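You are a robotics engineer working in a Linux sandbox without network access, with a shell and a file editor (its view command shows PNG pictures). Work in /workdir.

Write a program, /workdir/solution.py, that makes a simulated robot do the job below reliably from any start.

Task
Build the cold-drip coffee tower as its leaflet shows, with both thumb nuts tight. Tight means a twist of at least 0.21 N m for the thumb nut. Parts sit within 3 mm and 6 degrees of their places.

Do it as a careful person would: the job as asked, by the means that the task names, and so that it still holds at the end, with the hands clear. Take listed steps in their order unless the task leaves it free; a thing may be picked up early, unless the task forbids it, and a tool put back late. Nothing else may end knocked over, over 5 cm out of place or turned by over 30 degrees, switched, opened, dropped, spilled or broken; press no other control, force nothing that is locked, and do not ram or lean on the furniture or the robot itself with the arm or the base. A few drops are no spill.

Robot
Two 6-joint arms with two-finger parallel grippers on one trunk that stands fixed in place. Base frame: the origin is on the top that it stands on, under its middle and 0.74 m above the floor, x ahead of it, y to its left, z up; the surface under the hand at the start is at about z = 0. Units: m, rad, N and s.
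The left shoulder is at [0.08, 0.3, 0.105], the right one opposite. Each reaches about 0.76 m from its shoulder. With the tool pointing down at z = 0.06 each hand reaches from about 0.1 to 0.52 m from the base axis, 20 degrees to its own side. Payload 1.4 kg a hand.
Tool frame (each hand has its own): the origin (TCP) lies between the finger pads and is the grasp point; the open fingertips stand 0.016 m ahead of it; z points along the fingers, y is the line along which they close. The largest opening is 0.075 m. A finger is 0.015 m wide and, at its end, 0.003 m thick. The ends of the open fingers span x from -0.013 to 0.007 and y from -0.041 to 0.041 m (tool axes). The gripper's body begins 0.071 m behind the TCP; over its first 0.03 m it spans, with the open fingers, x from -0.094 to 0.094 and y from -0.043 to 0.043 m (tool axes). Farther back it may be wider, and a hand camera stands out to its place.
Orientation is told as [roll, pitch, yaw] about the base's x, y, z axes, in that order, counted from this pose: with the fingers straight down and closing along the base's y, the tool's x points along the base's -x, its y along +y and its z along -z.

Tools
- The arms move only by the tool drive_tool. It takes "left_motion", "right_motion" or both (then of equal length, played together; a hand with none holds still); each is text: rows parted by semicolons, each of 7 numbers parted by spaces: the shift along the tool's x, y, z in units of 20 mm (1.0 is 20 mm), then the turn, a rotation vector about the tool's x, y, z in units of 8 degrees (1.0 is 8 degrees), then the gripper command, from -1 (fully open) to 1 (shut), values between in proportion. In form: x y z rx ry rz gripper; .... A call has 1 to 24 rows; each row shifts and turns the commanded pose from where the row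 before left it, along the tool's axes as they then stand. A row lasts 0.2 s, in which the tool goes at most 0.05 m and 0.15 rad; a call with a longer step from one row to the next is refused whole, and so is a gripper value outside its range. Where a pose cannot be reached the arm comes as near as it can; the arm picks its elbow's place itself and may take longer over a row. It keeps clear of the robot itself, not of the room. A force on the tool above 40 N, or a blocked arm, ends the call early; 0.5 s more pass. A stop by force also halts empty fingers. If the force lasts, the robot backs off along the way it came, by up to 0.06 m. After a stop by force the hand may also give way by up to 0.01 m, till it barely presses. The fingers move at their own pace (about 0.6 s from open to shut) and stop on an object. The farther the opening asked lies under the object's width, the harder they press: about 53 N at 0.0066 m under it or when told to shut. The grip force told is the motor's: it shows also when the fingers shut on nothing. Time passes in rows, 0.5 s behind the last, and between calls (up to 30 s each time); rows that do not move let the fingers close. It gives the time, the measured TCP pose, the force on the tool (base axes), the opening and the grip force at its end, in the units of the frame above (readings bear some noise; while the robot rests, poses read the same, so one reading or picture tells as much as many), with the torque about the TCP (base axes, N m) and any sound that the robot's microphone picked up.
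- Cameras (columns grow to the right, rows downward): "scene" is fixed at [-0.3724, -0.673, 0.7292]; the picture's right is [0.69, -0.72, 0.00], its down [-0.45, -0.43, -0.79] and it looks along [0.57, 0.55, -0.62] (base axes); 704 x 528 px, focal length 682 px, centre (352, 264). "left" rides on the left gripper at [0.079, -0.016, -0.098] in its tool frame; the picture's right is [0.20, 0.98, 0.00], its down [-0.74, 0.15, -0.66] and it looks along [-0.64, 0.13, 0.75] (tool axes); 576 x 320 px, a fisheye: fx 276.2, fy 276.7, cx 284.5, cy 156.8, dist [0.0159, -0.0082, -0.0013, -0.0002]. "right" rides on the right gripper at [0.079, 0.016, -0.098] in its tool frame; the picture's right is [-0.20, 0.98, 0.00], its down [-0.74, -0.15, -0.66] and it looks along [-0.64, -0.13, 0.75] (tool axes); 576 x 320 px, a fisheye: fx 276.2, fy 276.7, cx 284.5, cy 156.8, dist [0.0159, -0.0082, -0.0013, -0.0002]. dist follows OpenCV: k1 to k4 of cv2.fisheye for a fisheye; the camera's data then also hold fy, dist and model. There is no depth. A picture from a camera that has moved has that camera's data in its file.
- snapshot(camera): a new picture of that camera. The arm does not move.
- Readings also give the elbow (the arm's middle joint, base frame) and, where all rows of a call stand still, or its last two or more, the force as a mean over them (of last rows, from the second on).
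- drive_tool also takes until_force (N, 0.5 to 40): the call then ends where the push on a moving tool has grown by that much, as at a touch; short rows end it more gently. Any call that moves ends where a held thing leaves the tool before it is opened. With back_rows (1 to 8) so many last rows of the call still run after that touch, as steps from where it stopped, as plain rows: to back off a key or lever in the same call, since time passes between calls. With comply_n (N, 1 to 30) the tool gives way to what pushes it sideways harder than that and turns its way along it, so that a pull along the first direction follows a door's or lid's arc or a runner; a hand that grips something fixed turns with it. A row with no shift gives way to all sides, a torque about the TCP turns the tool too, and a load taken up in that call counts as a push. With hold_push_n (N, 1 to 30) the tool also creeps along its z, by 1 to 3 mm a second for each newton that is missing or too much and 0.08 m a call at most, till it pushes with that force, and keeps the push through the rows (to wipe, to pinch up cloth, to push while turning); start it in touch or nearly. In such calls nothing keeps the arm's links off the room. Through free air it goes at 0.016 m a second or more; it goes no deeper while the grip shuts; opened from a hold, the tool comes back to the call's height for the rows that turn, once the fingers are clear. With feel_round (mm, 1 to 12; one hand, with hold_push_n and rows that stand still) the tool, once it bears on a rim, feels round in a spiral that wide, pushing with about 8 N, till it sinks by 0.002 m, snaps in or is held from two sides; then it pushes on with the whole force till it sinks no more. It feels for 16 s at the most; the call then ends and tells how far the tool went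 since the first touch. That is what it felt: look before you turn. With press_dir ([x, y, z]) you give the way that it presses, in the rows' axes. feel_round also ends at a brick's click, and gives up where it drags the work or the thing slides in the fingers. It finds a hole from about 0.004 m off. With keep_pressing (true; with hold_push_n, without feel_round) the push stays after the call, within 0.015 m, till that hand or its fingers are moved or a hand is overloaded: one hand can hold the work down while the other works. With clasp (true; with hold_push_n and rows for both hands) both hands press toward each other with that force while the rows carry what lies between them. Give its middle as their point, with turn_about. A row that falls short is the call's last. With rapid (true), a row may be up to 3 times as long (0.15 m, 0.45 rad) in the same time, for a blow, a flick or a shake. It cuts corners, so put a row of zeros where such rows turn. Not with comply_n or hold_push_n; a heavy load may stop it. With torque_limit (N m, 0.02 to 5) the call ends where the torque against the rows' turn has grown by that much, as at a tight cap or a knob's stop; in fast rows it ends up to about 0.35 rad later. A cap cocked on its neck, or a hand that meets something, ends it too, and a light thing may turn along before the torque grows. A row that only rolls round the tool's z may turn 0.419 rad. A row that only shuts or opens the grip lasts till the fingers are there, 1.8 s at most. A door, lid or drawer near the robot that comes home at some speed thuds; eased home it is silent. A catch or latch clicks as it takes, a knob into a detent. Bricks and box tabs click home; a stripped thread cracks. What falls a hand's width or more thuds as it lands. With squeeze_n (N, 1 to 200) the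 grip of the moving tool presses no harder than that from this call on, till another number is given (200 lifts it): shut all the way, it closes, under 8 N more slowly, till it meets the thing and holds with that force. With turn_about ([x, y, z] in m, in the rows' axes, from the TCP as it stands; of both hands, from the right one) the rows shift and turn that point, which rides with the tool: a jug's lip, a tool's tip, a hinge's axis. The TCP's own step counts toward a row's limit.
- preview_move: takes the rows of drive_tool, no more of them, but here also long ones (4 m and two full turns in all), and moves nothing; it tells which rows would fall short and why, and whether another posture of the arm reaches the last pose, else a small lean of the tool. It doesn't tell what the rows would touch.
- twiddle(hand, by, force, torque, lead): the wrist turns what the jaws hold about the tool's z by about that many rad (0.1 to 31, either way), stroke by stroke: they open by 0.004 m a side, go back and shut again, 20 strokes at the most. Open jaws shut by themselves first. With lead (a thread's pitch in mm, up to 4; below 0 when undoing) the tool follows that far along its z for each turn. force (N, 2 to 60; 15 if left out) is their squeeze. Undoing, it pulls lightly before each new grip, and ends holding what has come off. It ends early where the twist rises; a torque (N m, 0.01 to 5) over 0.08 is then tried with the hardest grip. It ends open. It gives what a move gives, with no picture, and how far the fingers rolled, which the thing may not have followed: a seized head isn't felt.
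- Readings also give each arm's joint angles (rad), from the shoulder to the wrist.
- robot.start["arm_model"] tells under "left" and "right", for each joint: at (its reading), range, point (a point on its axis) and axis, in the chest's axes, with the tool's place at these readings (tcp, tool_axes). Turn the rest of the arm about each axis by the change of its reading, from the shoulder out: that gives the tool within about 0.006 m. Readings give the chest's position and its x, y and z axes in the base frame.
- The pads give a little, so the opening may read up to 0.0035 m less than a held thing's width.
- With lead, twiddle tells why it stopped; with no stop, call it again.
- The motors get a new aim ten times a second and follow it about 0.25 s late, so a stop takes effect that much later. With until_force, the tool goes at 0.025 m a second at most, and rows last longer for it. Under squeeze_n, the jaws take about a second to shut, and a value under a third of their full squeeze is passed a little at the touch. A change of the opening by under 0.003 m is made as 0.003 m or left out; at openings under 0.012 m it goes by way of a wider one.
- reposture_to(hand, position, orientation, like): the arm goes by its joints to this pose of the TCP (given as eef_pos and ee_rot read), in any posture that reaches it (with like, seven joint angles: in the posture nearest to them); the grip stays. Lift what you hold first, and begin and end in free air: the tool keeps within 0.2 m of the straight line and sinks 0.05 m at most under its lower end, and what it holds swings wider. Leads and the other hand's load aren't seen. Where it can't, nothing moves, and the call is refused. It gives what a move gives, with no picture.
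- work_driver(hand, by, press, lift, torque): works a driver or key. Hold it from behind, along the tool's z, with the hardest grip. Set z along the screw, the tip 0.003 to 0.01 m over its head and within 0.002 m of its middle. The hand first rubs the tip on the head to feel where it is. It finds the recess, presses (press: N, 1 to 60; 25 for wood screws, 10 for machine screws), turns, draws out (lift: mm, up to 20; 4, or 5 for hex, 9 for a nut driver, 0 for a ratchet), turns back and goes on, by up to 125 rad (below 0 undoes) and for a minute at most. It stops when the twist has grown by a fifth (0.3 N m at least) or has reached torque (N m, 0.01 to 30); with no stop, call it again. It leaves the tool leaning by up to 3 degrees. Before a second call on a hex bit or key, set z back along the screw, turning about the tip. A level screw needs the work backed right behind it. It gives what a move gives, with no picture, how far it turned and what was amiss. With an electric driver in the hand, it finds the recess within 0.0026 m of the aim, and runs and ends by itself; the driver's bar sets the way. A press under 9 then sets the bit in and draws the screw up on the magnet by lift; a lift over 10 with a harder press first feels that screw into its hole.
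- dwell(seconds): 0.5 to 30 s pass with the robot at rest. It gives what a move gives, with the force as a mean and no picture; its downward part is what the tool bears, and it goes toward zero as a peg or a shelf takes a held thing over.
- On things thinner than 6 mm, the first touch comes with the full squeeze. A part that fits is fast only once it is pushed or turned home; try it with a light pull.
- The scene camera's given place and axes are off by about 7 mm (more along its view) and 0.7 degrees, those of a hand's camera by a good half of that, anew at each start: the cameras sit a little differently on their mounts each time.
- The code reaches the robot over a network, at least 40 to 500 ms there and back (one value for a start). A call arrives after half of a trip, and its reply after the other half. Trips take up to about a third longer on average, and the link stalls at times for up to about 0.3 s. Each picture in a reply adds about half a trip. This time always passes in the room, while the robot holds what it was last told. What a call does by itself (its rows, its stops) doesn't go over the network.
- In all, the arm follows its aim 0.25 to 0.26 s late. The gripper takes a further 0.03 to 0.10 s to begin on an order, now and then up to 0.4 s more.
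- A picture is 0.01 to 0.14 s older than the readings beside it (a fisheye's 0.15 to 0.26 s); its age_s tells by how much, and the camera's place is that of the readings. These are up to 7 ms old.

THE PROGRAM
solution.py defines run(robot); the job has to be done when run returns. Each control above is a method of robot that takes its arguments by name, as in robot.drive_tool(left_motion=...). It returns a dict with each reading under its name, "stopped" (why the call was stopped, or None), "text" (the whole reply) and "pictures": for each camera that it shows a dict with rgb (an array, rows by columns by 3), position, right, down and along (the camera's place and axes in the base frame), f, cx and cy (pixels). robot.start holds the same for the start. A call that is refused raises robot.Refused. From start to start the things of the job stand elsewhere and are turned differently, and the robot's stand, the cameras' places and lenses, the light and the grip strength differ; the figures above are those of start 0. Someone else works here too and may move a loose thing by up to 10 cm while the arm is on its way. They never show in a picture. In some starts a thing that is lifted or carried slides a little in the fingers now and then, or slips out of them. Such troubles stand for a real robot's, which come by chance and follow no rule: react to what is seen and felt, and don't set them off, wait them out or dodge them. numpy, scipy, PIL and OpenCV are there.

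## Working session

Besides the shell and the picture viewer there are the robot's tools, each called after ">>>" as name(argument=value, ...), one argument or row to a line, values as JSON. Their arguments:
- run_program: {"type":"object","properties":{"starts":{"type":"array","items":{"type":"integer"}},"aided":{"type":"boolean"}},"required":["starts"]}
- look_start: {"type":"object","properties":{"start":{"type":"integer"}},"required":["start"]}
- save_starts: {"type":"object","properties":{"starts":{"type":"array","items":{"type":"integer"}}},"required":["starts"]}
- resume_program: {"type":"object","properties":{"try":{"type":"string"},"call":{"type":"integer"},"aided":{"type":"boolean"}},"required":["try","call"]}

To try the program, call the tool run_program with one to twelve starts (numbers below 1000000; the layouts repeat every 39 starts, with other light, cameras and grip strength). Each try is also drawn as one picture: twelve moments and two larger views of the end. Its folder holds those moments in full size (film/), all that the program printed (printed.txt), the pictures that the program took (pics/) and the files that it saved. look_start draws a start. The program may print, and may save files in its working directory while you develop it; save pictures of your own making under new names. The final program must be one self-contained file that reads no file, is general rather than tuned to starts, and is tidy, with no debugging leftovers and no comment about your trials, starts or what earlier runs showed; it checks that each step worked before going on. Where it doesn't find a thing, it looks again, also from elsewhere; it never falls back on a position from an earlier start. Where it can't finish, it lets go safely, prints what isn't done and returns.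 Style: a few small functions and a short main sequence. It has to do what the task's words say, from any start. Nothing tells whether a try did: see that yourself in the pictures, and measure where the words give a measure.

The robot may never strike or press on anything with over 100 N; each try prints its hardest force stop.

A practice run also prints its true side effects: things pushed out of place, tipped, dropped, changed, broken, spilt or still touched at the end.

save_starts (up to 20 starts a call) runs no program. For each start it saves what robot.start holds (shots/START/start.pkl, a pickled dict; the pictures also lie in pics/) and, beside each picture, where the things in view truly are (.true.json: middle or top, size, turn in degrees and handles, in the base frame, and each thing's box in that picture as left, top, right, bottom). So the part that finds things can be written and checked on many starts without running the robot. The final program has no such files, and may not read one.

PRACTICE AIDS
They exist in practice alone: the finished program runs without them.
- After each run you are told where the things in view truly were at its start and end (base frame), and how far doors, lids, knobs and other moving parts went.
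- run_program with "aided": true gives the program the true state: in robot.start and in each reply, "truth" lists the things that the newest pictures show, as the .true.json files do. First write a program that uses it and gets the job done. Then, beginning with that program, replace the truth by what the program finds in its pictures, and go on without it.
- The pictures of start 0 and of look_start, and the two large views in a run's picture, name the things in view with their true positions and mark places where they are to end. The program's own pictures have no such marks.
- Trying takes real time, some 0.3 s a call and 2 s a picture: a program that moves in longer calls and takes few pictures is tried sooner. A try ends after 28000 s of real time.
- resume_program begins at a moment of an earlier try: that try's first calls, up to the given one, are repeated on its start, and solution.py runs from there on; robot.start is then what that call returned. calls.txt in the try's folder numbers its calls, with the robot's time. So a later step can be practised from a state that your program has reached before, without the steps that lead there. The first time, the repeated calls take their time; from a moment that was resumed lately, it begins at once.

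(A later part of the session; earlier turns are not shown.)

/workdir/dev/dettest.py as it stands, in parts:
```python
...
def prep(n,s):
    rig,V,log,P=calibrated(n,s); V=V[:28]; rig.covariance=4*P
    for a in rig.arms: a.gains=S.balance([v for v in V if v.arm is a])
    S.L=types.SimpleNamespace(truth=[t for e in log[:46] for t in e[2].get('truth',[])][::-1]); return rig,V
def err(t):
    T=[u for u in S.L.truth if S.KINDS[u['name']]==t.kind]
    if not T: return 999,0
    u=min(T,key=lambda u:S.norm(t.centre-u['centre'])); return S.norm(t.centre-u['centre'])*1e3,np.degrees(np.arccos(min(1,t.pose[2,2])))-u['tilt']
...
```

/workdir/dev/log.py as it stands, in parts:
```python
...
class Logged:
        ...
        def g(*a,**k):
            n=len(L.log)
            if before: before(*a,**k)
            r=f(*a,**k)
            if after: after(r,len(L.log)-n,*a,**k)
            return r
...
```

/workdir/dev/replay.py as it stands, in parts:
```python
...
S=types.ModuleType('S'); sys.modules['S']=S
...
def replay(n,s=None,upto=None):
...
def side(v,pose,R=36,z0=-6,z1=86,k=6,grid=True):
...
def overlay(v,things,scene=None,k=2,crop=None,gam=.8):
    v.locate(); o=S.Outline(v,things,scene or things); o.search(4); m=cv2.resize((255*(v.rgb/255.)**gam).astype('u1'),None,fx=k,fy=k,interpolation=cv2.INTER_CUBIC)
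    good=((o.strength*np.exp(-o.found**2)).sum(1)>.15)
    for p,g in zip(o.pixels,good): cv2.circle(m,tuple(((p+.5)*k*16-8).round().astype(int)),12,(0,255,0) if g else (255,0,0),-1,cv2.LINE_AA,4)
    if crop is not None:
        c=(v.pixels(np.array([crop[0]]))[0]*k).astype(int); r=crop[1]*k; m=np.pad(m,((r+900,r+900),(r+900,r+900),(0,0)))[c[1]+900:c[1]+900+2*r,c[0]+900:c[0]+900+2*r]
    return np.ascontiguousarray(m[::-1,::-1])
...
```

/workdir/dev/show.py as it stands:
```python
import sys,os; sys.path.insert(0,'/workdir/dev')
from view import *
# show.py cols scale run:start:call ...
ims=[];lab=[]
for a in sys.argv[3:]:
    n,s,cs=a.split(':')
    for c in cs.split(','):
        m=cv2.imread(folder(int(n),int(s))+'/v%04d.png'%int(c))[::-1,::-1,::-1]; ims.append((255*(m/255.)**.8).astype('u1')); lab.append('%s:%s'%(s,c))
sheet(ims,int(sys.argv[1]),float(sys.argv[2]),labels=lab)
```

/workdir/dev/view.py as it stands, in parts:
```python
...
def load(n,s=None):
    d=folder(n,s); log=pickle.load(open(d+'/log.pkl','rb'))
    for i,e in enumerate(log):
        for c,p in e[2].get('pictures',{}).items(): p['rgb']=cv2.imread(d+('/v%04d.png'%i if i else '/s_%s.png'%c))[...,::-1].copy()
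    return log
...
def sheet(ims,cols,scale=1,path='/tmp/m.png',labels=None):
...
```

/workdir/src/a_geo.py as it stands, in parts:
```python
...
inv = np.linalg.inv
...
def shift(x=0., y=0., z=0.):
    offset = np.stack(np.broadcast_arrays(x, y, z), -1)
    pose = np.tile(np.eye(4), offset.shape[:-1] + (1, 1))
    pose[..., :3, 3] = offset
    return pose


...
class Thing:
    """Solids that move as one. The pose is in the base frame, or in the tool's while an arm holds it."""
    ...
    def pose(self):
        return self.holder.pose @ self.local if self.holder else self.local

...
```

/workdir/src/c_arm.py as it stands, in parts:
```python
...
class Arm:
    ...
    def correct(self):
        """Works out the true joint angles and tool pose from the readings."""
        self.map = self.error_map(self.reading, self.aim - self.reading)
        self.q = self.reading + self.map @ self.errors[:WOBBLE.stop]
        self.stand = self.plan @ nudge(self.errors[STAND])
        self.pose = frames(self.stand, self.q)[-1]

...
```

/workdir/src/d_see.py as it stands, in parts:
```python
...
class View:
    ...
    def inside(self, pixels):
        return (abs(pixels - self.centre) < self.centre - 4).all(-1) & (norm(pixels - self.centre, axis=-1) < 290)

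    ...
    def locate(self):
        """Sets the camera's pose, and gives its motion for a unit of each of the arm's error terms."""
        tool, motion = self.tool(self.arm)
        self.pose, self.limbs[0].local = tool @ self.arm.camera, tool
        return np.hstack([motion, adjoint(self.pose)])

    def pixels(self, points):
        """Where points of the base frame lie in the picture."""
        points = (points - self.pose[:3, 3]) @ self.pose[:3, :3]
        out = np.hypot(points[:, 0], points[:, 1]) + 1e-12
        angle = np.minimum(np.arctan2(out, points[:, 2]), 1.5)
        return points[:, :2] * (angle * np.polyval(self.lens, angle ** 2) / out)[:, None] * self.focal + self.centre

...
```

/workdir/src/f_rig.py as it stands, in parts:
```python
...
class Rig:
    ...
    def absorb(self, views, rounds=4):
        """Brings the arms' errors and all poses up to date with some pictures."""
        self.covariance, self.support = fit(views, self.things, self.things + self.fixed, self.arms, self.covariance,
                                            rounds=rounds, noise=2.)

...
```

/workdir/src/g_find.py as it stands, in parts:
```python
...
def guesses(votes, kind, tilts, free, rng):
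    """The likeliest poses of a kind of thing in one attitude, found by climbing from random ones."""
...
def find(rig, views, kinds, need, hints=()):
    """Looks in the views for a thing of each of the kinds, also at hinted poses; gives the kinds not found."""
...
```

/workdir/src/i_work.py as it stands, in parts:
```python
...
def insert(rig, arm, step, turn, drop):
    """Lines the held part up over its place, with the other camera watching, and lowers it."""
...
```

>>> run_program(
  starts=[1,3,4,5,6,11,16,20,23,24,34,36],
  aided=true,
)

```text
start 1: the program ran to its end; ended at 60 s after 44 calls; force stops 0; side effects: none; picture: runs/014_start1/film.png
truly, at the start (base frame, m): tower base middle [0.236, 0.207, 0.12], turned -12.0 degrees; coffee carafe middle [0.426, 0.106, 0.043], turned 12.0 degrees; spacer tube middle [0.22, 0.015, 0.05], turned -90.0 degrees; spacer tube middle [0.285, 0.014, 0.05], turned -90.0 degrees; spacer tube middle [0.22, -0.045, 0.05], turned -90.0 degrees; spacer tube middle [0.285, -0.046, 0.05], turned -90.0 degrees; tower shelf middle [0.165, 0.534, 0.015], turned 84.0 degrees; tower shelf middle [0.338, 0.457, 0.015], turned 178.0 degrees; grounds cylinder middle [0.188, 0.358, 0.037], turned 56.0 degrees; coffee strainer middle [0.448, 0.571, 0.033], turned -158.0 degrees; water flask middle [0.168, -0.101, 0.05], turned 0.0 degrees; flask lid middle [0.431, -0.068, 0.025], turned 57.0 degrees; thumb nut middle [0.331, -0.158, 0.017], turned -107.0 degrees; thumb nut middle [0.237, -0.101, 0.017], turned 131.0 degrees; blue work board middle [0.321, 0.184, 0.016], turned -90.0 degrees; coffee tower leaflet middle [0.603, 0.47, 0.133], turned -90.0 degrees
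truly, at the end (base frame, m): tower base middle [0.236, 0.207, 0.12], turned -12.0 degrees; coffee carafe middle [0.426, 0.106, 0.043], turned 12.0 degrees; spacer tube middle [0.22, 0.015, 0.05], turned -90.0 degrees; spacer tube middle [0.285, 0.014, 0.05], turned -90.0 degrees; spacer tube middle [0.22, -0.045, 0.05], turned -90.0 degrees; spacer tube middle [0.285, -0.046, 0.05], turned -90.0 degrees; tower shelf middle [0.165, 0.534, 0.015], turned 84.0 degrees; tower shelf middle [0.338, 0.457, 0.015], turned 178.0 degrees; grounds cylinder middle [0.188, 0.358, 0.037], turned 56.0 degrees; coffee strainer middle [0.448, 0.571, 0.033], turned -158.0 degrees; water flask middle [0.168, -0.101, 0.05], turned 0.0 degrees; flask lid middle [0.431, -0.068, 0.025], turned 57.0 degrees; thumb nut middle [0.331, -0.158, 0.017], turned -107.0 degrees; thumb nut middle [0.237, -0.101, 0.017], turned 131.0 degrees; blue work board middle [0.321, 0.184, 0.016], turned -90.0 degrees; coffee tower leaflet middle [0.603, 0.47, 0.133], turned -90.0 degrees

start 3: the program ran to its end; ended at 53 s after 44 calls; force stops 0; side effects: none; picture: runs/014_start3/film.png
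truly, at the start (base frame, m): tower base middle [0.3, 0.19, 0.12], turned -90.0 degrees; coffee carafe middle [0.194, 0.16, 0.043], turned -68.0 degrees; spacer tube middle [0.235, 0.02, 0.05], turned -90.0 degrees; spacer tube middle [0.3, 0.02, 0.05], turned -90.0 degrees; spacer tube middle [0.235, -0.04, 0.05], turned -90.0 degrees; spacer tube middle [0.3, -0.04, 0.05], turned -90.0 degrees; tower shelf middle [0.159, 0.513, 0.013], turned 124.0 degrees; tower shelf middle [0.32, 0.45, 0.015], turned -90.0 degrees; grounds cylinder middle [0.46, 0.296, 0.037], turned 8.0 degrees; coffee strainer middle [0.37, 0.636, 0.029], turned -115.0 degrees; water flask middle [0.431, 0.167, 0.05], turned 88.0 degrees; flask lid middle [0.359, -0.134, 0.025], turned 100.0 degrees; thumb nut middle [0.357, -0.199, 0.017], turned -103.0 degrees; thumb nut middle [0.195, 0.022, 0.017], turned -112.0 degrees; blue work board middle [0.335, 0.19, 0.016], turned -90.0 degrees; coffee tower leaflet middle [0.603, 0.47, 0.133], turned -90.0 degrees
truly, at the end (base frame, m): tower base middle [0.3, 0.19, 0.12], turned -90.0 degrees; coffee carafe middle [0.194, 0.16, 0.043], turned -68.0 degrees; spacer tube middle [0.235, 0.02, 0.05], turned -90.0 degrees; spacer tube middle [0.3, 0.02, 0.05], turned -90.0 degrees; spacer tube middle [0.235, -0.04, 0.05], turned -90.0 degrees; spacer tube middle [0.3, -0.04, 0.05], turned -90.0 degrees; tower shelf middle [0.159, 0.513, 0.013], turned 124.0 degrees; tower shelf middle [0.32, 0.45, 0.015], turned -90.0 degrees; grounds cylinder middle [0.46, 0.296, 0.037], turned 8.0 degrees; coffee strainer middle [0.37, 0.636, 0.029], turned -115.0 degrees; water flask middle [0.431, 0.167, 0.05], turned 88.0 degrees; flask lid middle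 [0.359, -0.134, 0.025], turned 100.0 degrees; thumb nut middle [0.357, -0.199, 0.017], turned -103.0 degrees; thumb nut middle [0.195, 0.022, 0.017], turned -112.0 degrees; blue work board middle [0.335, 0.19, 0.016], turned -90.0 degrees; coffee tower leaflet middle [0.603, 0.47, 0.133], turned -90.0 degrees

start 4: the program ran to its end; ended at 67 s after 44 calls; force stops 0; side effects: none; picture: runs/014_start4/film.png
truly, at the start (base frame, m): tower base middle [0.432, -0.162, 0.12], turned -23.0 degrees; coffee carafe middle [0.231, -0.135, 0.043], turned 9.0 degrees; spacer tube middle [0.235, -0.28, 0.05], turned -90.0 degrees; spacer tube middle [0.3, -0.28, 0.05], turned -90.0 degrees; spacer tube middle [0.235, -0.34, 0.05], turned -90.0 degrees; spacer tube middle [0.3, -0.34, 0.05], turned -90.0 degrees; tower shelf middle [0.192, 0.111, 0.015], turned 94.0 degrees; tower shelf middle [0.32, 0.15, 0.015], turned -90.0 degrees; grounds cylinder middle [0.171, -0.042, 0.037], turned -99.0 degrees; coffee strainer middle [0.462, 0.246, 0.033], turned -144.0 degrees; water flask middle [0.559, -0.475, 0.029], turned -93.0 degrees; flask lid middle [0.265, -0.504, 0.025], turned -133.0 degrees; thumb nut middle [0.199, -0.382, 0.017], turned 149.0 degrees; thumb nut middle [0.41, -0.406, 0.017], turned -45.0 degrees; blue work board middle [0.335, -0.11, 0.016], turned -90.0 degrees; coffee tower leaflet middle [0.603, 0.17, 0.133], turned -90.0 degrees
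truly, at the end (base frame, m): tower base middle [0.432, -0.162, 0.12], turned -23.0 degrees; coffee carafe middle [0.231, -0.135, 0.043], turned 9.0 degrees; spacer tube middle [0.235, -0.28, 0.05], turned -90.0 degrees; spacer tube middle [0.3, -0.28, 0.05], turned -90.0 degrees; spacer tube middle [0.235, -0.34, 0.05], turned -90.0 degrees; spacer tube middle [0.3, -0.34, 0.05], turned -90.0 degrees; tower shelf middle [0.192, 0.111, 0.015], turned 94.0 degrees; tower shelf middle [0.32, 0.15, 0.015], turned -90.0 degrees; grounds cylinder middle [0.171, -0.042, 0.037], turned -99.0 degrees; coffee strainer middle [0.462, 0.246, 0.033], turned -144.0 degrees; water flask middle [0.559, -0.475, 0.029], turned -93.0 degrees; flask lid middle [0.265, -0.504, 0.025], turned -133.0 degrees; thumb nut middle [0.199, -0.382, 0.017], turned 149.0 degrees; thumb nut middle [0.41, -0.406, 0.017], turned -45.0 degrees; blue work board middle [0.335, -0.11, 0.016], turned -90.0 degrees; coffee tower leaflet middle [0.603, 0.17, 0.133], turned -90.0 degrees

start 5: the program ran to its end; ended at 50 s after 44 calls; force stops 0; side effects: none; picture: runs/014_start5/film.png
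truly, at the start (base frame, m): tower base middle [0.25, -0.06, 0.12], turned -90.0 degrees; coffee carafe middle [0.375, 0.021, 0.043], turned 41.0 degrees; spacer tube middle [0.185, -0.23, 0.05], turned -90.0 degrees; spacer tube middle [0.25, -0.23, 0.05], turned -90.0 degrees; spacer tube middle [0.185, -0.29, 0.05], turned -90.0 degrees; spacer tube middle [0.25, -0.29, 0.05], turned -90.0 degrees; tower shelf middle [0.116, -0.012, 0.014], turned 100.0 degrees; tower shelf middle [0.27, 0.2, 0.015], turned -90.0 degrees; grounds cylinder middle [0.37, 0.21, 0.037], turned -90.0 degrees; coffee strainer middle [0.125, 0.159, 0.033], turned 176.0 degrees; water flask middle [0.459, -0.335, 0.04], turned -98.0 degrees; flask lid middle [0.355, -0.405, 0.025], turned 82.0 degrees; thumb nut middle [0.289, -0.216, 0.017], turned -174.0 degrees; thumb nut middle [0.197, -0.413, 0.017], turned 35.0 degrees; coffee tower leaflet middle [0.553, 0.22, 0.133], turned -90.0 degrees; blue work board middle [0.285, -0.06, 0.016], turned -90.0 degrees
truly, at the end (base frame, m): tower base middle [0.25, -0.06, 0.12], turned -90.0 degrees; coffee carafe middle [0.375, 0.021, 0.043], turned 41.0 degrees; spacer tube middle [0.185, -0.23, 0.05], turned -90.0 degrees; spacer tube middle [0.25, -0.23, 0.05], turned -90.0 degrees; spacer tube middle [0.185, -0.29, 0.05], turned -90.0 degrees; spacer tube middle [0.25, -0.29, 0.05], turned -90.0 degrees; tower shelf middle [0.116, -0.012, 0.014], turned 100.0 degrees; tower shelf middle [0.27, 0.2, 0.015], turned -90.0 degrees; grounds cylinder middle [0.37, 0.21, 0.037], turned -90.0 degrees; coffee strainer middle [0.125, 0.159, 0.033], turned 176.0 degrees; water flask middle [0.459, -0.335, 0.04], turned -98.0 degrees;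 flask lid middle [0.355, -0.405, 0.025], turned 82.0 degrees; thumb nut middle [0.289, -0.216, 0.017], turned -174.0 degrees; thumb nut middle [0.197, -0.413, 0.017], turned 35.0 degrees; coffee tower leaflet middle [0.553, 0.22, 0.133], turned -90.0 degrees; blue work board middle [0.285, -0.06, 0.016], turned -90.0 degrees

start 6: the program ran to its end; ended at 62 s after 44 calls; force stops 0; side effects: none; picture: runs/014_start6/film.png
truly, at the start (base frame, m): tower base middle [0.387, 0.178, 0.12], turned -50.0 degrees; coffee carafe middle [0.231, 0.246, 0.043], turned -97.0 degrees; spacer tube middle [0.235, 0.02, 0.05], turned -90.0 degrees; spacer tube middle [0.3, 0.02, 0.05], turned -90.0 degrees; spacer tube middle [0.235, -0.04, 0.05], turned -90.0 degrees; spacer tube middle [0.3, -0.04, 0.05], turned -90.0 degrees; tower shelf middle [0.205, 0.492, 0.015], turned 107.0 degrees; tower shelf middle [0.361, 0.586, 0.015], turned 96.0 degrees; grounds cylinder middle [0.426, 0.388, 0.037], turned 120.0 degrees; coffee strainer middle [0.468, 0.557, 0.033], turned -170.0 degrees; water flask middle [0.393, -0.11, 0.039], turned -175.0 degrees; flask lid middle [0.159, -0.077, 0.022], turned -69.0 degrees; thumb nut middle [0.185, 0.087, 0.017], turned 175.0 degrees; thumb nut middle [0.473, -0.155, 0.017], turned -49.0 degrees; blue work board middle [0.335, 0.19, 0.016], turned -90.0 degrees; coffee tower leaflet middle [0.603, 0.47, 0.133], turned -90.0 degrees
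truly, at the end (base frame, m): tower base middle [0.387, 0.178, 0.12], turned -50.0 degrees; coffee carafe middle [0.231, 0.246, 0.043], turned -97.0 degrees; spacer tube middle [0.235, 0.02, 0.05], turned -90.0 degrees; spacer tube middle [0.3, 0.02, 0.05], turned -90.0 degrees; spacer tube middle [0.235, -0.04, 0.05], turned -90.0 degrees; spacer tube middle [0.3, -0.04, 0.05], turned -90.0 degrees; tower shelf middle [0.205, 0.492, 0.015], turned 107.0 degrees; tower shelf middle [0.361, 0.586, 0.015], turned 96.0 degrees; grounds cylinder middle [0.426, 0.388, 0.037], turned 120.0 degrees; coffee strainer middle [0.468, 0.557, 0.033], turned -170.0 degrees; water flask middle [0.393, -0.11, 0.039], turned -175.0 degrees; flask lid middle [0.159, -0.077, 0.022], turned -69.0 degrees; thumb nut middle [0.185, 0.087, 0.017], turned 175.0 degrees; thumb nut middle [0.473, -0.155, 0.017], turned -49.0 degrees; blue work board middle [0.335, 0.19, 0.016], turned -90.0 degrees; coffee tower leaflet middle [0.603, 0.47, 0.133], turned -90.0 degrees

start 11: the program ran to its end; ended at 50 s after 44 calls; force stops 0; side effects: none; picture: runs/014_start11/film.png
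truly, at the start (base frame, m): tower base middle [0.228, 0.108, 0.12], turned -82.0 degrees; coffee carafe middle [0.494, 0.066, 0.04], turned -134.0 degrees; spacer tube middle [0.213, -0.068, 0.05], turned -91.0 degrees; spacer tube middle [0.278, -0.069, 0.05], turned -91.0 degrees; spacer tube middle [0.212, -0.128, 0.05], turned -91.0 degrees; spacer tube middle [0.277, -0.129, 0.05], turned -91.0 degrees; tower shelf middle [0.174, 0.433, 0.015], turned -102.0 degrees; tower shelf middle [0.314, 0.395, 0.015], turned 85.0 degrees; grounds cylinder middle [0.448, 0.284, 0.037], turned -5.0 degrees; coffee strainer middle [0.339, 0.202, 0.033], turned 11.0 degrees; water flask middle [0.393, -0.09, 0.051], turned -91.0 degrees; flask lid middle [0.445, -0.184, 0.025], turned 161.0 degrees; thumb nut middle [0.164, -0.076, 0.017], turned -80.0 degrees; thumb nut middle [0.335, -0.068, 0.017], turned -13.0 degrees; coffee tower leaflet middle [0.603, 0.37, 0.133], turned -90.0 degrees; blue work board middle [0.316, 0.101, 0.016], turned -91.0 degrees
truly, at the end (base frame, m): tower base middle [0.228, 0.108, 0.12], turned -82.0 degrees; coffee carafe middle [0.494, 0.066, 0.04], turned -134.0 degrees; spacer tube middle [0.213, -0.068, 0.05], turned -91.0 degrees; spacer tube middle [0.278, -0.069, 0.05], turned -91.0 degrees; spacer tube middle [0.212, -0.128, 0.05], turned -91.0 degrees; spacer tube middle [0.277, -0.129, 0.05], turned -91.0 degrees; tower shelf middle [0.174, 0.433, 0.015], turned -102.0 degrees; tower shelf middle [0.314, 0.395, 0.015], turned 85.0 degrees; grounds cylinder middle [0.448, 0.284, 0.037], turned -5.0 degrees; coffee strainer middle [0.339, 0.202, 0.033], turned 11.0 degrees; water flask middle [0.393, -0.09, 0.051], turned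 -91.0 degrees; flask lid middle [0.445, -0.184, 0.025], turned 161.0 degrees; thumb nut middle [0.164, -0.076, 0.017], turned -80.0 degrees; thumb nut middle [0.335, -0.068, 0.017], turned -13.0 degrees; blue work board middle [0.316, 0.101, 0.016], turned -91.0 degrees; coffee tower leaflet middle [0.603, 0.37, 0.133], turned -90.0 degrees

start 16: the program ran to its end; ended at 55 s after 44 calls; force stops 0; side effects: none; picture: runs/014_start16/film.png
truly, at the start (base frame, m): tower base middle [0.191, 0.109, 0.12], turned 36.0 degrees; coffee carafe middle [0.387, 0.19, 0.043], turned 68.0 degrees; spacer tube middle [0.2, -0.033, 0.05], turned -93.0 degrees; spacer tube middle [0.265, -0.036, 0.05], turned -93.0 degrees; spacer tube middle [0.197, -0.093, 0.05], turned -93.0 degrees; spacer tube middle [0.262, -0.096, 0.05], turned -93.0 degrees; tower shelf middle [0.198, 0.418, 0.015], turned 75.0 degrees; tower shelf middle [0.307, 0.392, 0.015], turned -93.0 degrees; grounds cylinder middle [0.339, 0.534, 0.037], turned -76.0 degrees; coffee strainer middle [0.409, 0.302, 0.033], turned 42.0 degrees; water flask middle [0.372, 0.057, 0.05], turned -8.0 degrees; flask lid middle [0.48, 0.115, 0.023], turned -70.0 degrees; thumb nut middle [0.435, -0.004, 0.017], turned 33.0 degrees; thumb nut middle [0.203, -0.228, 0.017], turned -68.0 degrees; blue work board middle [0.309, 0.132, 0.016], turned -93.0 degrees; coffee tower leaflet middle [0.603, 0.47, 0.133], turned -90.0 degrees
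truly, at the end (base frame, m): tower base middle [0.191, 0.109, 0.12], turned 36.0 degrees; coffee carafe middle [0.387, 0.19, 0.043], turned 68.0 degrees; spacer tube middle [0.2, -0.033, 0.05], turned -93.0 degrees; spacer tube middle [0.265, -0.036, 0.05], turned -93.0 degrees; spacer tube middle [0.197, -0.093, 0.05], turned -93.0 degrees; spacer tube middle [0.262, -0.096, 0.05], turned -93.0 degrees; tower shelf middle [0.198, 0.418, 0.015], turned 75.0 degrees; tower shelf middle [0.307, 0.392, 0.015], turned -93.0 degrees; grounds cylinder middle [0.339, 0.534, 0.037], turned -76.0 degrees; coffee strainer middle [0.409, 0.302, 0.033], turned 42.0 degrees; water flask middle [0.372, 0.057, 0.05], turned -8.0 degrees; flask lid middle [0.48, 0.115, 0.023], turned -70.0 degrees; thumb nut middle [0.435, -0.004, 0.017], turned 33.0 degrees; thumb nut middle [0.203, -0.228, 0.017], turned -68.0 degrees; blue work board middle [0.309, 0.132, 0.016], turned -93.0 degrees; coffee tower leaflet middle [0.603, 0.47, 0.133], turned -90.0 degrees

start 20: the program ran to its end; ended at 58 s after 44 calls; force stops 0; side effects: none; picture: runs/014_start20/film.png
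truly, at the start (base frame, m): tower base middle [0.281, 0.124, 0.12], turned -79.0 degrees; coffee carafe middle [0.432, 0.238, 0.043], turned -172.0 degrees; spacer tube middle [0.231, -0.083, 0.05], turned -90.0 degrees; spacer tube middle [0.296, -0.084, 0.05], turned -90.0 degrees; spacer tube middle [0.231, -0.143, 0.05], turned -90.0 degrees; spacer tube middle [0.296, -0.144, 0.05], turned -90.0 degrees; tower shelf middle [0.217, 0.347, 0.015], turned -90.0 degrees; tower shelf middle [0.317, 0.346, 0.015], turned -90.0 degrees; grounds cylinder middle [0.28, 0.486, 0.037], turned -22.0 degrees; coffee strainer middle [0.455, 0.475, 0.033], turned -126.0 degrees; water flask middle [0.488, 0.078, 0.05], turned -43.0 degrees; flask lid middle [0.361, -0.031, 0.025], turned 86.0 degrees; thumb nut middle [0.304, -0.308, 0.017], turned -93.0 degrees; thumb nut middle [0.159, -0.151, 0.012], turned 80.0 degrees; coffee tower leaflet middle [0.603, 0.37, 0.133], turned -90.0 degrees; blue work board middle [0.331, 0.086, 0.016], turned -90.0 degrees
truly, at the end (base frame, m): tower base middle [0.281, 0.124, 0.12], turned -79.0 degrees; coffee carafe middle [0.432, 0.238, 0.043], turned -172.0 degrees; spacer tube middle [0.231, -0.083, 0.05], turned -90.0 degrees; spacer tube middle [0.296, -0.084, 0.05], turned -90.0 degrees; spacer tube middle [0.231, -0.143, 0.05], turned -90.0 degrees; spacer tube middle [0.296, -0.144, 0.05], turned -90.0 degrees; tower shelf middle [0.217, 0.347, 0.015], turned -90.0 degrees; tower shelf middle [0.317, 0.346, 0.015], turned -90.0 degrees; grounds cylinder middle [0.28, 0.486, 0.037], turned -22.0 degrees; coffee strainer middle [0.455, 0.475, 0.033], turned -126.0 degrees; water flask middle [0.488, 0.078, 0.05],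 turned -43.0 degrees; flask lid middle [0.361, -0.031, 0.025], turned 86.0 degrees; thumb nut middle [0.304, -0.308, 0.017], turned -93.0 degrees; thumb nut middle [0.159, -0.151, 0.012], turned 80.0 degrees; blue work board middle [0.331, 0.086, 0.016], turned -90.0 degrees; coffee tower leaflet middle [0.603, 0.37, 0.133], turned -90.0 degrees

start 23: the program ran to its end; ended at 61 s after 44 calls; force stops 0; side effects: none; picture: runs/014_start23/film.png
truly, at the start (base frame, m): tower base middle [0.262, -0.135, 0.12], turned -92.0 degrees; coffee carafe middle [0.42, 0.025, 0.043], turned -119.0 degrees; spacer tube middle [0.235, -0.28, 0.05], turned -90.0 degrees; spacer tube middle [0.3, -0.28, 0.05], turned -90.0 degrees; spacer tube middle [0.235, -0.34, 0.05], turned -90.0 degrees; spacer tube middle [0.3, -0.34, 0.05], turned -90.0 degrees; tower shelf middle [0.205, 0.077, 0.015], turned 99.0 degrees; tower shelf middle [0.32, 0.15, 0.015], turned -90.0 degrees; grounds cylinder middle [0.385, 0.372, 0.027], turned -179.0 degrees; coffee strainer middle [0.314, 0.303, 0.033], turned -106.0 degrees; water flask middle [0.4, -0.125, 0.05], turned 156.0 degrees; flask lid middle [0.162, -0.458, 0.023], turned -20.0 degrees; thumb nut middle [0.243, -0.47, 0.017], turned 25.0 degrees; thumb nut middle [0.43, -0.505, 0.017], turned -172.0 degrees; blue work board middle [0.335, -0.11, 0.016], turned -90.0 degrees; coffee tower leaflet middle [0.603, 0.17, 0.133], turned -90.0 degrees
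truly, at the end (base frame, m): tower base middle [0.262, -0.135, 0.12], turned -92.0 degrees; coffee carafe middle [0.42, 0.025, 0.043], turned -119.0 degrees; spacer tube middle [0.235, -0.28, 0.05], turned -90.0 degrees; spacer tube middle [0.3, -0.28, 0.05], turned -90.0 degrees; spacer tube middle [0.235, -0.34, 0.05], turned -90.0 degrees; spacer tube middle [0.3, -0.34, 0.05], turned -90.0 degrees; tower shelf middle [0.205, 0.077, 0.015], turned 99.0 degrees; tower shelf middle [0.32, 0.15, 0.015], turned -90.0 degrees; grounds cylinder middle [0.385, 0.372, 0.027], turned -179.0 degrees; coffee strainer middle [0.314, 0.303, 0.033], turned -106.0 degrees; water flask middle [0.4, -0.125, 0.05], turned 156.0 degrees; flask lid middle [0.162, -0.458, 0.023], turned -20.0 degrees; thumb nut middle [0.243, -0.47, 0.017], turned 25.0 degrees; thumb nut middle [0.43, -0.505, 0.017], turned -172.0 degrees; blue work board middle [0.335, -0.11, 0.016], turned -90.0 degrees; coffee tower leaflet middle [0.603, 0.17, 0.133], turned -90.0 degrees

start 24: the program ran to its end; ended at 51 s after 44 calls; force stops 0; side effects: none; picture: runs/014_start24/film.png
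truly, at the start (base frame, m): tower base middle [0.457, -0.159, 0.118], turned -11.0 degrees; coffee carafe middle [0.258, 0.008, 0.043], turned 91.0 degrees; spacer tube middle [0.235, -0.28, 0.05], turned -90.0 degrees; spacer tube middle [0.3, -0.28, 0.05], turned -90.0 degrees; spacer tube middle [0.235, -0.34, 0.05], turned -90.0 degrees; spacer tube middle [0.3, -0.34, 0.05], turned -90.0 degrees; tower shelf middle [0.195, 0.193, 0.015], turned -60.0 degrees; tower shelf middle [0.32, 0.15, 0.015], turned -90.0 degrees; grounds cylinder middle [0.444, -0.013, 0.037], turned -103.0 degrees; coffee strainer middle [0.18, 0.016, 0.033], turned 30.0 degrees; water flask middle [0.101, -0.456, 0.029], turned 97.0 degrees; flask lid middle [0.38, -0.449, 0.025], turned 34.0 degrees; thumb nut middle [0.487, -0.401, 0.017], turned 114.0 degrees; thumb nut middle [0.34, -0.261, 0.017], turned 177.0 degrees; blue work board middle [0.335, -0.11, 0.016], turned -90.0 degrees; coffee tower leaflet middle [0.603, 0.17, 0.133], turned -90.0 degrees
truly, at the end (base frame, m): tower base middle [0.457, -0.159, 0.118], turned -11.0 degrees; coffee carafe middle [0.258, 0.008, 0.043], turned 91.0 degrees; spacer tube middle [0.235, -0.28, 0.05], turned -90.0 degrees; spacer tube middle [0.3, -0.28, 0.05], turned -90.0 degrees; spacer tube middle [0.235, -0.34, 0.05], turned -90.0 degrees; spacer tube middle [0.3, -0.34, 0.05], turned -90.0 degrees; tower shelf middle [0.195, 0.193, 0.015], turned -60.0 degrees; tower shelf middle [0.32, 0.15, 0.015], turned -90.0 degrees; grounds cylinder middle [0.444, -0.013, 0.037], turned -103.0 degrees; coffee strainer middle [0.18, 0.016, 0.033], turned 30.0 degrees; water flask middle [0.101, -0.456, 0.029], turned 97.0 degrees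; flask lid middle [0.38, -0.449, 0.025], turned 34.0 degrees; thumb nut middle [0.487, -0.401, 0.017], turned 114.0 degrees; thumb nut middle [0.34, -0.261, 0.017], turned 177.0 degrees; blue work board middle [0.335, -0.11, 0.016], turned -90.0 degrees; coffee tower leaflet middle [0.603, 0.17, 0.133], turned -90.0 degrees

start 34: the program ran to its end; ended at 53 s after 44 calls; force stops 0; side effects: none; picture: runs/014_start34/film.png
truly, at the start (base frame, m): tower base middle [0.299, 0.136, 0.12], turned -90.0 degrees; coffee carafe middle [0.337, 0.288, 0.043], turned 98.0 degrees; spacer tube middle [0.234, -0.034, 0.05], turned -90.0 degrees; spacer tube middle [0.299, -0.034, 0.05], turned -90.0 degrees; spacer tube middle [0.233, -0.094, 0.05], turned -90.0 degrees; spacer tube middle [0.298, -0.094, 0.05], turned -90.0 degrees; tower shelf middle [0.165, 0.398, 0.014], turned -91.0 degrees; tower shelf middle [0.284, 0.432, 0.015], turned 82.0 degrees; grounds cylinder middle [0.424, 0.112, 0.037], turned -157.0 degrees; coffee strainer middle [0.453, 0.38, 0.033], turned -78.0 degrees; water flask middle [0.488, -0.216, 0.05], turned -101.0 degrees; flask lid middle [0.172, 0.014, 0.025], turned 144.0 degrees; thumb nut middle [0.389, -0.194, 0.017], turned 37.0 degrees; thumb nut middle [0.506, 0.021, 0.012], turned 95.0 degrees; blue work board middle [0.334, 0.136, 0.016], turned -90.0 degrees; coffee tower leaflet middle [0.603, 0.47, 0.133], turned -90.0 degrees
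truly, at the end (base frame, m): tower base middle [0.299, 0.136, 0.12], turned -90.0 degrees; coffee carafe middle [0.337, 0.288, 0.043], turned 98.0 degrees; spacer tube middle [0.234, -0.034, 0.05], turned -90.0 degrees; spacer tube middle [0.299, -0.034, 0.05], turned -90.0 degrees; spacer tube middle [0.233, -0.094, 0.05], turned -90.0 degrees; spacer tube middle [0.298, -0.094, 0.05], turned -90.0 degrees; tower shelf middle [0.165, 0.398, 0.014], turned -91.0 degrees; tower shelf middle [0.284, 0.432, 0.015], turned 82.0 degrees; grounds cylinder middle [0.424, 0.112, 0.037], turned -157.0 degrees; coffee strainer middle [0.453, 0.38, 0.033], turned -78.0 degrees; water flask middle [0.488, -0.216, 0.05], turned -101.0 degrees; flask lid middle [0.172, 0.014, 0.025], turned 144.0 degrees; thumb nut middle [0.389, -0.194, 0.017], turned 37.0 degrees; thumb nut middle [0.506, 0.021, 0.012], turned 95.0 degrees; blue work board middle [0.334, 0.136, 0.016], turned -90.0 degrees; coffee tower leaflet middle [0.603, 0.47, 0.133], turned -90.0 degrees

start 36: the program ran to its end; ended at 63 s after 44 calls; force stops 0; side effects: none; picture: runs/014_start36/film.png
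truly, at the start (base frame, m): tower base middle [0.224, 0.194, 0.12], turned 0.0 degrees; coffee carafe middle [0.342, 0.558, 0.043], turned 3.0 degrees; spacer tube middle [0.195, -0.028, 0.05], turned -92.0 degrees; spacer tube middle [0.26, -0.03, 0.05], turned -92.0 degrees; spacer tube middle [0.193, -0.088, 0.05], turned -92.0 degrees; spacer tube middle [0.258, -0.09, 0.05], turned -92.0 degrees; tower shelf middle [0.162, 0.481, 0.015], turned 112.0 degrees; tower shelf middle [0.409, 0.121, 0.015], turned -86.0 degrees; grounds cylinder middle [0.34, 0.299, 0.037], turned -23.0 degrees; coffee strainer middle [0.215, 0.307, 0.033], turned 120.0 degrees; water flask middle [0.487, -0.076, 0.035], turned -117.0 degrees; flask lid middle [0.3, -0.172, 0.025], turned -72.0 degrees; thumb nut middle [0.443, -0.148, 0.017], turned -138.0 degrees; thumb nut middle [0.43, -0.205, 0.017], turned -163.0 degrees; blue work board middle [0.301, 0.139, 0.016], turned -92.0 degrees; coffee tower leaflet middle [0.597, 0.465, 0.133], turned -91.0 degrees
truly, at the end (base frame, m): tower base middle [0.224, 0.194, 0.12], turned 0.0 degrees; coffee carafe middle [0.342, 0.558, 0.043], turned 3.0 degrees; spacer tube middle [0.195, -0.028, 0.05], turned -92.0 degrees; spacer tube middle [0.26, -0.03, 0.05], turned -92.0 degrees; spacer tube middle [0.193, -0.088, 0.05], turned -92.0 degrees; spacer tube middle [0.258, -0.09, 0.05], turned -92.0 degrees; tower shelf middle [0.162, 0.481, 0.015], turned 112.0 degrees; tower shelf middle [0.409, 0.121, 0.015], turned -86.0 degrees; grounds cylinder middle [0.34, 0.299, 0.037], turned -23.0 degrees; coffee strainer middle [0.215, 0.307, 0.033], turned 120.0 degrees; water flask middle [0.487, -0.076, 0.035], turned -117.0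 degrees; flask lid middle [0.3, -0.172, 0.025], turned -72.0 degrees; thumb nut middle [0.443, -0.148, 0.017], turned -138.0 degrees; thumb nut middle [0.43, -0.205, 0.017], turned -163.0 degrees; blue work board middle [0.301, 0.139, 0.016], turned -92.0 degrees; coffee tower leaflet middle [0.597, 0.465, 0.133], turned -91.0 degrees
```

```bash
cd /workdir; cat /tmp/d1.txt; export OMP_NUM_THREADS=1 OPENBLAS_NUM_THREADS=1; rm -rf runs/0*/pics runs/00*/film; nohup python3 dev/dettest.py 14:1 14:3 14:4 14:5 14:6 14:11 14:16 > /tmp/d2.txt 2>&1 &
cd /workdir; sed -n 2,20p runs/012_start0/out.txt | cut -c1-250; python3 dev/show.py 3 1 12:0:55,58,63
```

```text
8:22 84s n16 2nd [] gauge 8 low strainer 0.63 leaf 15 false 0.00 
Traceback (most recent call last):
  File "/workdir/dev/dettest.py", line 23, in <module>
    print(a,'%.0fs'%(time.time()-t0),'n%d'%len(rig.things),'2nd',[m for m in miss if m],'gauge %.0f'%(S.norm(D,axis=1).mean()*1e3),'low',lo.kind,'%.2f'%G[lo].support,'leaf %.0f'%err(rig.one('leaflet'))[0],'false %.2f'%max([g.support for g in rig.guesses if g.thing not in rig.things and err(g.thing)[0]>20],default=0),
                                                                                                                                                                                      ~~~~~~~^^^^^^^^^^^
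  File "/workdir/src/f_rig.py", line 33, in one
    return next(thing for thing in self.things if thing.kind == kind)
StopIteration
[48 t=87 r=186] CHECKPOINT 0
[48 t=87 r=186] TAKE carafe left cost 3.2 at [ 0.7849  0.4532 35.5774] t 25
[51 t=96 r=202]   look l carafe 199/0.70 err[0.3 0.9 0. ] tilt 0.0/0
[52 t=98 r=206]   slide miss [-0.6  0.1  0.9] F [3.2, 1.5, 1.4]
[52 t=98 r=206]   creep 0 miss [[-0.6, 0.1, 0.9]]
[53 t=98 r=208]   look l carafe 208/0.74 err[ 0.3  1.  -0. ] tilt 0.0/0
[54 t=101 r=212]   slide miss [ 0.2  0.4 -0.9] F [0.4, 1.0, 2.1]
[54 t=101 r=212]   creep 0 miss [[0.2, 0.4, -0.9]]
[55 t=101 r=214]   look l carafe 257/0.66 err[0.2 1.  0. ] tilt 0.0/0
[56 t=103 r=220]   grip 0.0 -> 57.3 52.3
[57 t=106 r=228]   slide miss [-0.4 -0.2 -2. ] F [1.3, 0.9, -3.8]
[58 t=106 r=230]   look l carafe 215/0.18 err[ 0.8  1.2 32.3] tilt 0.7/0
[58 t=106 r=230]   held off plan [-0.9, 0.1, -1.7, -0.1, 0.5, 0.1]
[58 t=106 r=230]  INSERT Step(kind='carafe', x=0, seat=25, rim=28, drop=0, within=None) drop 0.0
[64 t=126 r=309]   look lr carafe 337/0.14 err[ 0.5  0.1 33.2] tilt 0.5/1 | at [-0.4 -4.3 61.6] lean [-0.5  0.1]  | base 459/0.60 err[ 0.6 -0.2  0. ] tilt 0.0/0 yaw -98.4/-98.0
[65 t=129 r=323]   slide miss [-0.5 -1.8 25.8] F [1.9, 0.1, 14.3]
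[68 t=133 r=343]    # drive_tool ['stops so far: 1', 'stopped in row 2 (left hand): the arm was blocked; the commanded pose is now the measured one']
[69 t=134 r=348]    # reposture_to ['stops so far: 1']
[69 t=134 r=348] Traceback (most recent call last):
```

View /tmp/m.png

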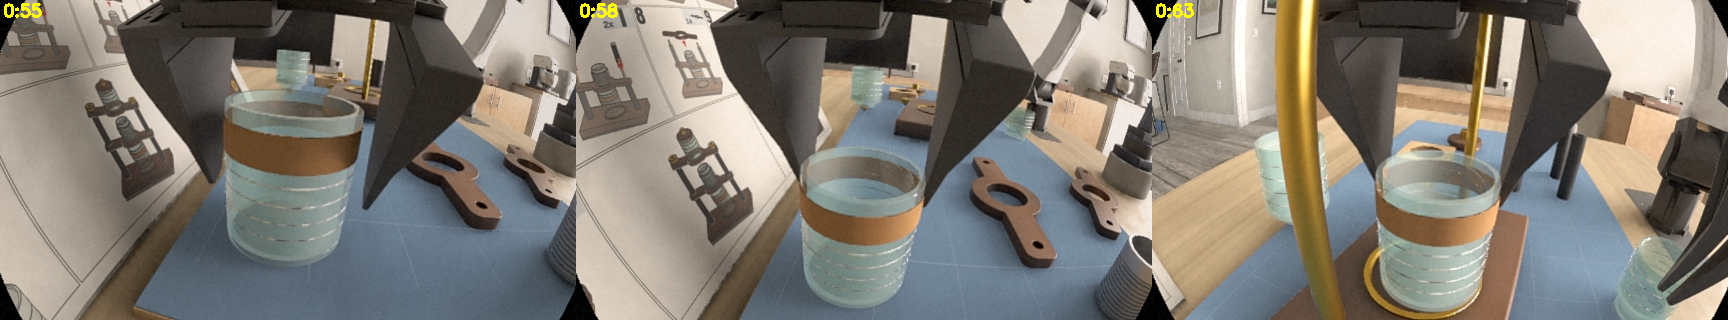

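```bash
cd /workdir; cat /tmp/d2.txt | cut -c1-250; export OMP_NUM_THREADS=1 OPENBLAS_NUM_THREADS=1; python3 - <<'E'
import sys; sys.path.insert(0,'/workdir/dev')
from dettest import *
rig,V=prep(8,9)
print(S.find(rig,V,['board'],.1)); rig.absorb(V,6); print(rig.support.values())
S.find(rig,V,['leaflet','base'],.48)
print(' | '.join('%s%s %.2f %d v%d e%d t%d'%('' if g.thing in rig.things else '-',g.thing.kind[:5],g.support,g.score*1e6,len(g.views),*err(g.thing)) for g in rig.guesses[:24]))
print([u for u in S.L.truth if 'leaf' in u['name']][:1])
T=[g.thing for g in rig.guesses if g.thing.kind=='leaflet'][:1]+rig.things
sheet([overlay(v,T,k=1) for v in V[:12:2]],3)
E
```

```text
14:1 74s n16 2nd [] gauge 8 low grounds 0.61 leaf 15 false 0.00 
[]
dict_values([(np.int64(2778), np.float64(0.6167290759609387))])
board 0.28 25386 v9 e7 t0 | -leafl 0.23 13226 v9 e27 t0 | base 0.70 9608 v9 e7 t0 | -leafl 0.21 6839 v9 e189 t0 | -leafl 0.08 -130 v8 e591 t0
[{'name': 'coffee tower leaflet', 'centre': [0.603, 0.47, 0.133], 'size': [0.42, 0.193, 0.265], 'yaw': -90.0, 'tilt': 0, 'foot_top_z': [0.0, 0.265]}]
```

View /tmp/m.png

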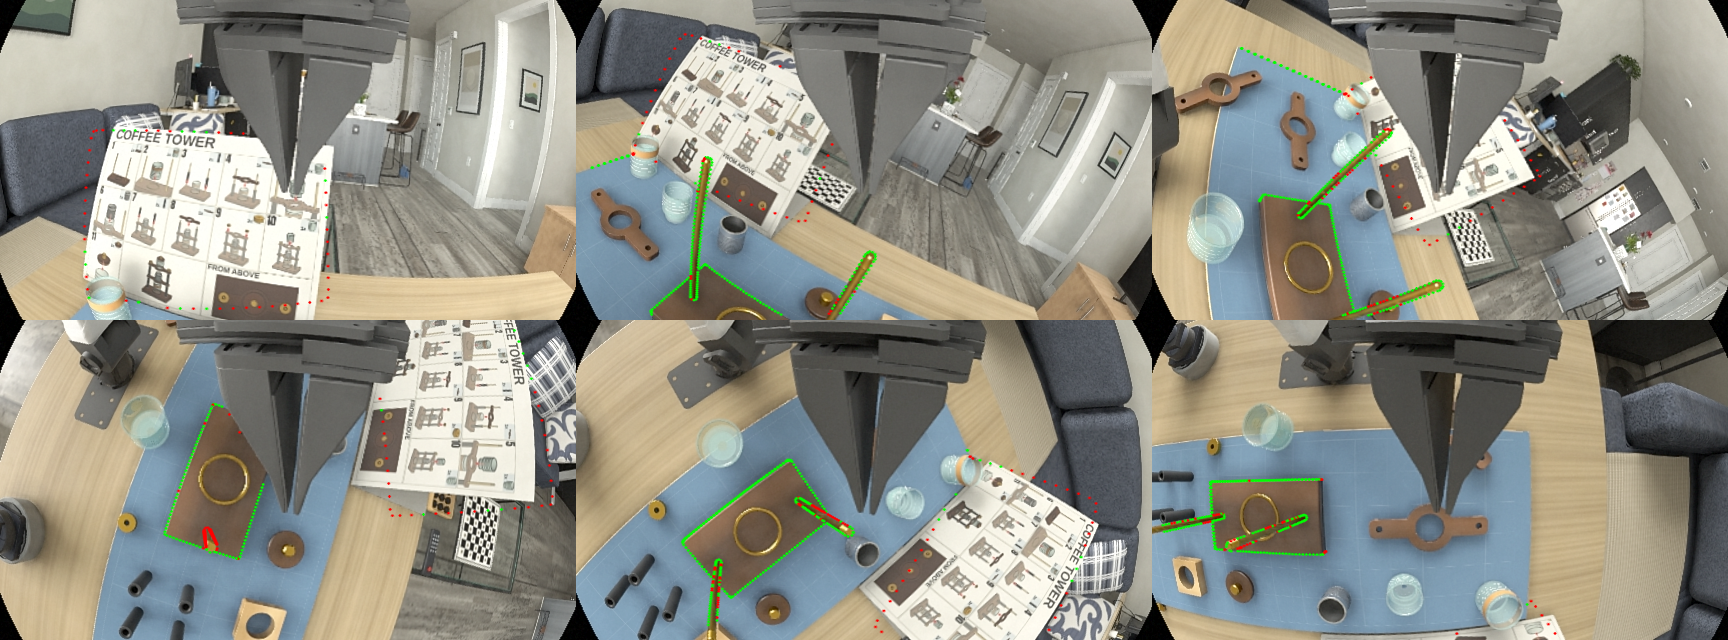

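```bash
cd /workdir; python3 dev/show.py 3 1 12:35:203,206,290; cat /tmp/d2.txt | cut -c1-250; grep -n "look" runs/012_start35/out.txt | awk '{print $1,$5,$6,$7}' | awk '{printf "%s%s:%s ", $2, substr($3,1,3), $4} END {print ""}' | fold -w 220
```

```text
14:1 74s n16 2nd [] gauge 8 low grounds 0.61 leaf 15 false 0.00 
lcar:69/0.52 lcar:77/0.58 lcar:87/0.56 lcar:89/0.67 lrcar:218/0.71 lrcar:202/0.71 lrcar:220/0.71 lrcar:189/0.68 lrcar:172/0.61 ltub:62/0.82 ltub:71/0.84 ltub:123/0.84 ltub:86/0.84 lrtub:157/0.64 lrtub:146/0.59 lrtub:148/
0.56 lrtub:150/0.56 lrtub:97/0.77 lrtub:66/0.68 ltub:50/0.52 ltub:66/0.46 ltub:118/0.56 ltub:82/0.55 lrtub:159/0.53 lrtub:157/0.56 lrtub:155/0.56 lrtub:151/0.54 lrtub:66/0.66 lrtub:62/0.54 rshe:164/0.83 rshe:164/0.82 rsh
e:159/0.78 rshe:269/0.79 rlshe:397/0.73 rlshe:386/0.76 rlshe:383/0.76 rlshe:385/0.73 rlshe:250/0.77 lrshe:249/0.81 lgro:117/0.62 lgro:125/0.66 lgro:151/0.74 lgro:129/0.65 lrgro:173/0.68 lrgro:177/0.67 lrgro:182/0.67 lrgr
o:190/0.66 lrgro:206/0.62 lrgro:198/0.44 lstr:99/0.54 lstr:115/0.60 lstr:139/0.62 lstr:133/0.64 lrstr:193/0.60 lrstr:192/0.58 lrstr:189/0.61 lrstr:112/0.48 lrstr:89/0.44 lrstr:82/0.65 rtub:36/0.83 rtub:52/0.80 rtub:86/0.
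75 rtub:60/0.84 rltub:145/0.70 rltub:130/0.69 rltub:131/0.72 rltub:124/0.72 rltub:110/0.77 lrtub:116/0.74 rtub:52/0.81 rtub:59/0.82 rtub:106/0.80 rtub:69/0.80 rltub:140/0.49 rltub:141/0.47 rltub:141/0.48 rltub:143/0.51 r
ltub:100/0.75 lrtub:118/0.67 lshe:172/0.78 lshe:160/0.75 lshe:114/0.66 lshe:104/0.72 lrshe:433/0.65 lrshe:340/0.68 lrshe:341/0.67 lrshe:315/0.71 lrshe:315/0.71 lrshe:402/0.77 
```

View /tmp/m.png

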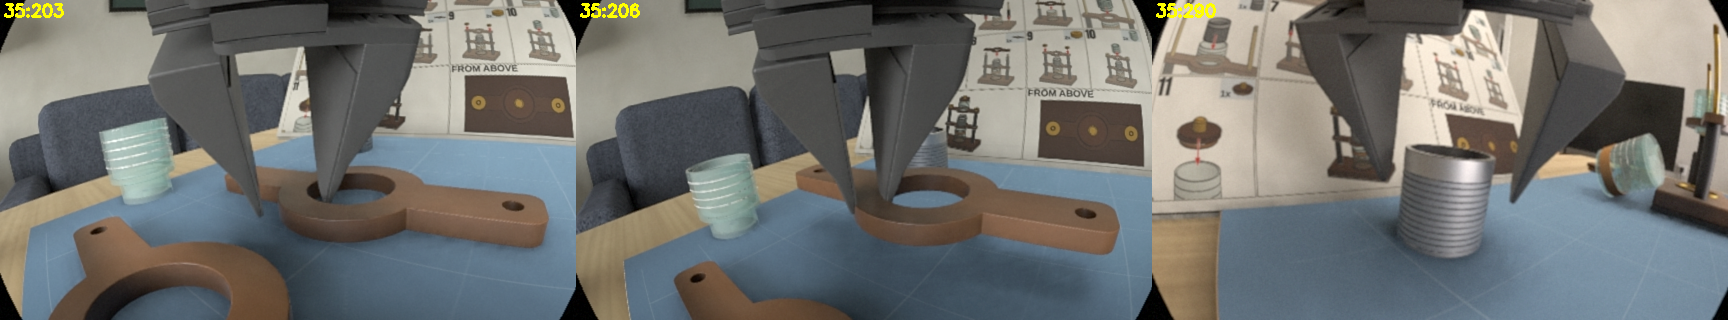

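```bash
cd /workdir; export OMP_NUM_THREADS=1 OPENBLAS_NUM_THREADS=1; python3 - <<'E'
import sys; sys.path.insert(0,'/workdir/dev')
from replay import *
rig,V,log=replay(12,35,380); d=pickle.load(open('/workdir/runs/012_start35/ck_7.pkl','rb'))
for a,x in zip(rig.arms,d['arms']): a.errors=x['errors']; a.correct()
B=[S.Thing(k,p) for k,p,_,_ in d['things'] if k=='board'][0]
d0=pickle.load(open('/workdir/runs/012_start35/ck_0.pkl','rb')); B0=[p for k,p,_,_ in d0['things'] if k=='board'][0]
T=[S.inv(B0)@p for k,p,_,_ in d0['things'] if k=='tube']; print([(t[:3,3]*1e3).round(1) for t in T])
ims=[]
for v in V:
    if v.i in (365,367,369,372):
        v.locate()
        for t in T:
            P=B.pose@S.shift(*t[:3,3])
            if v.inside(v.pixels(P[None,:3,3]))[0] and len(ims)<8: ims.append(side(v,P,R=16,z0=-6,z1=46,k=7))
sheet(ims,8)
E
```

```text
[array([-100.4, -170.3,    9.8]), array([ -35.4, -170.3,    9.9]), array([-100.5, -230. ,    9.8]), array([ -35.5, -230.2,    9.8])]
```

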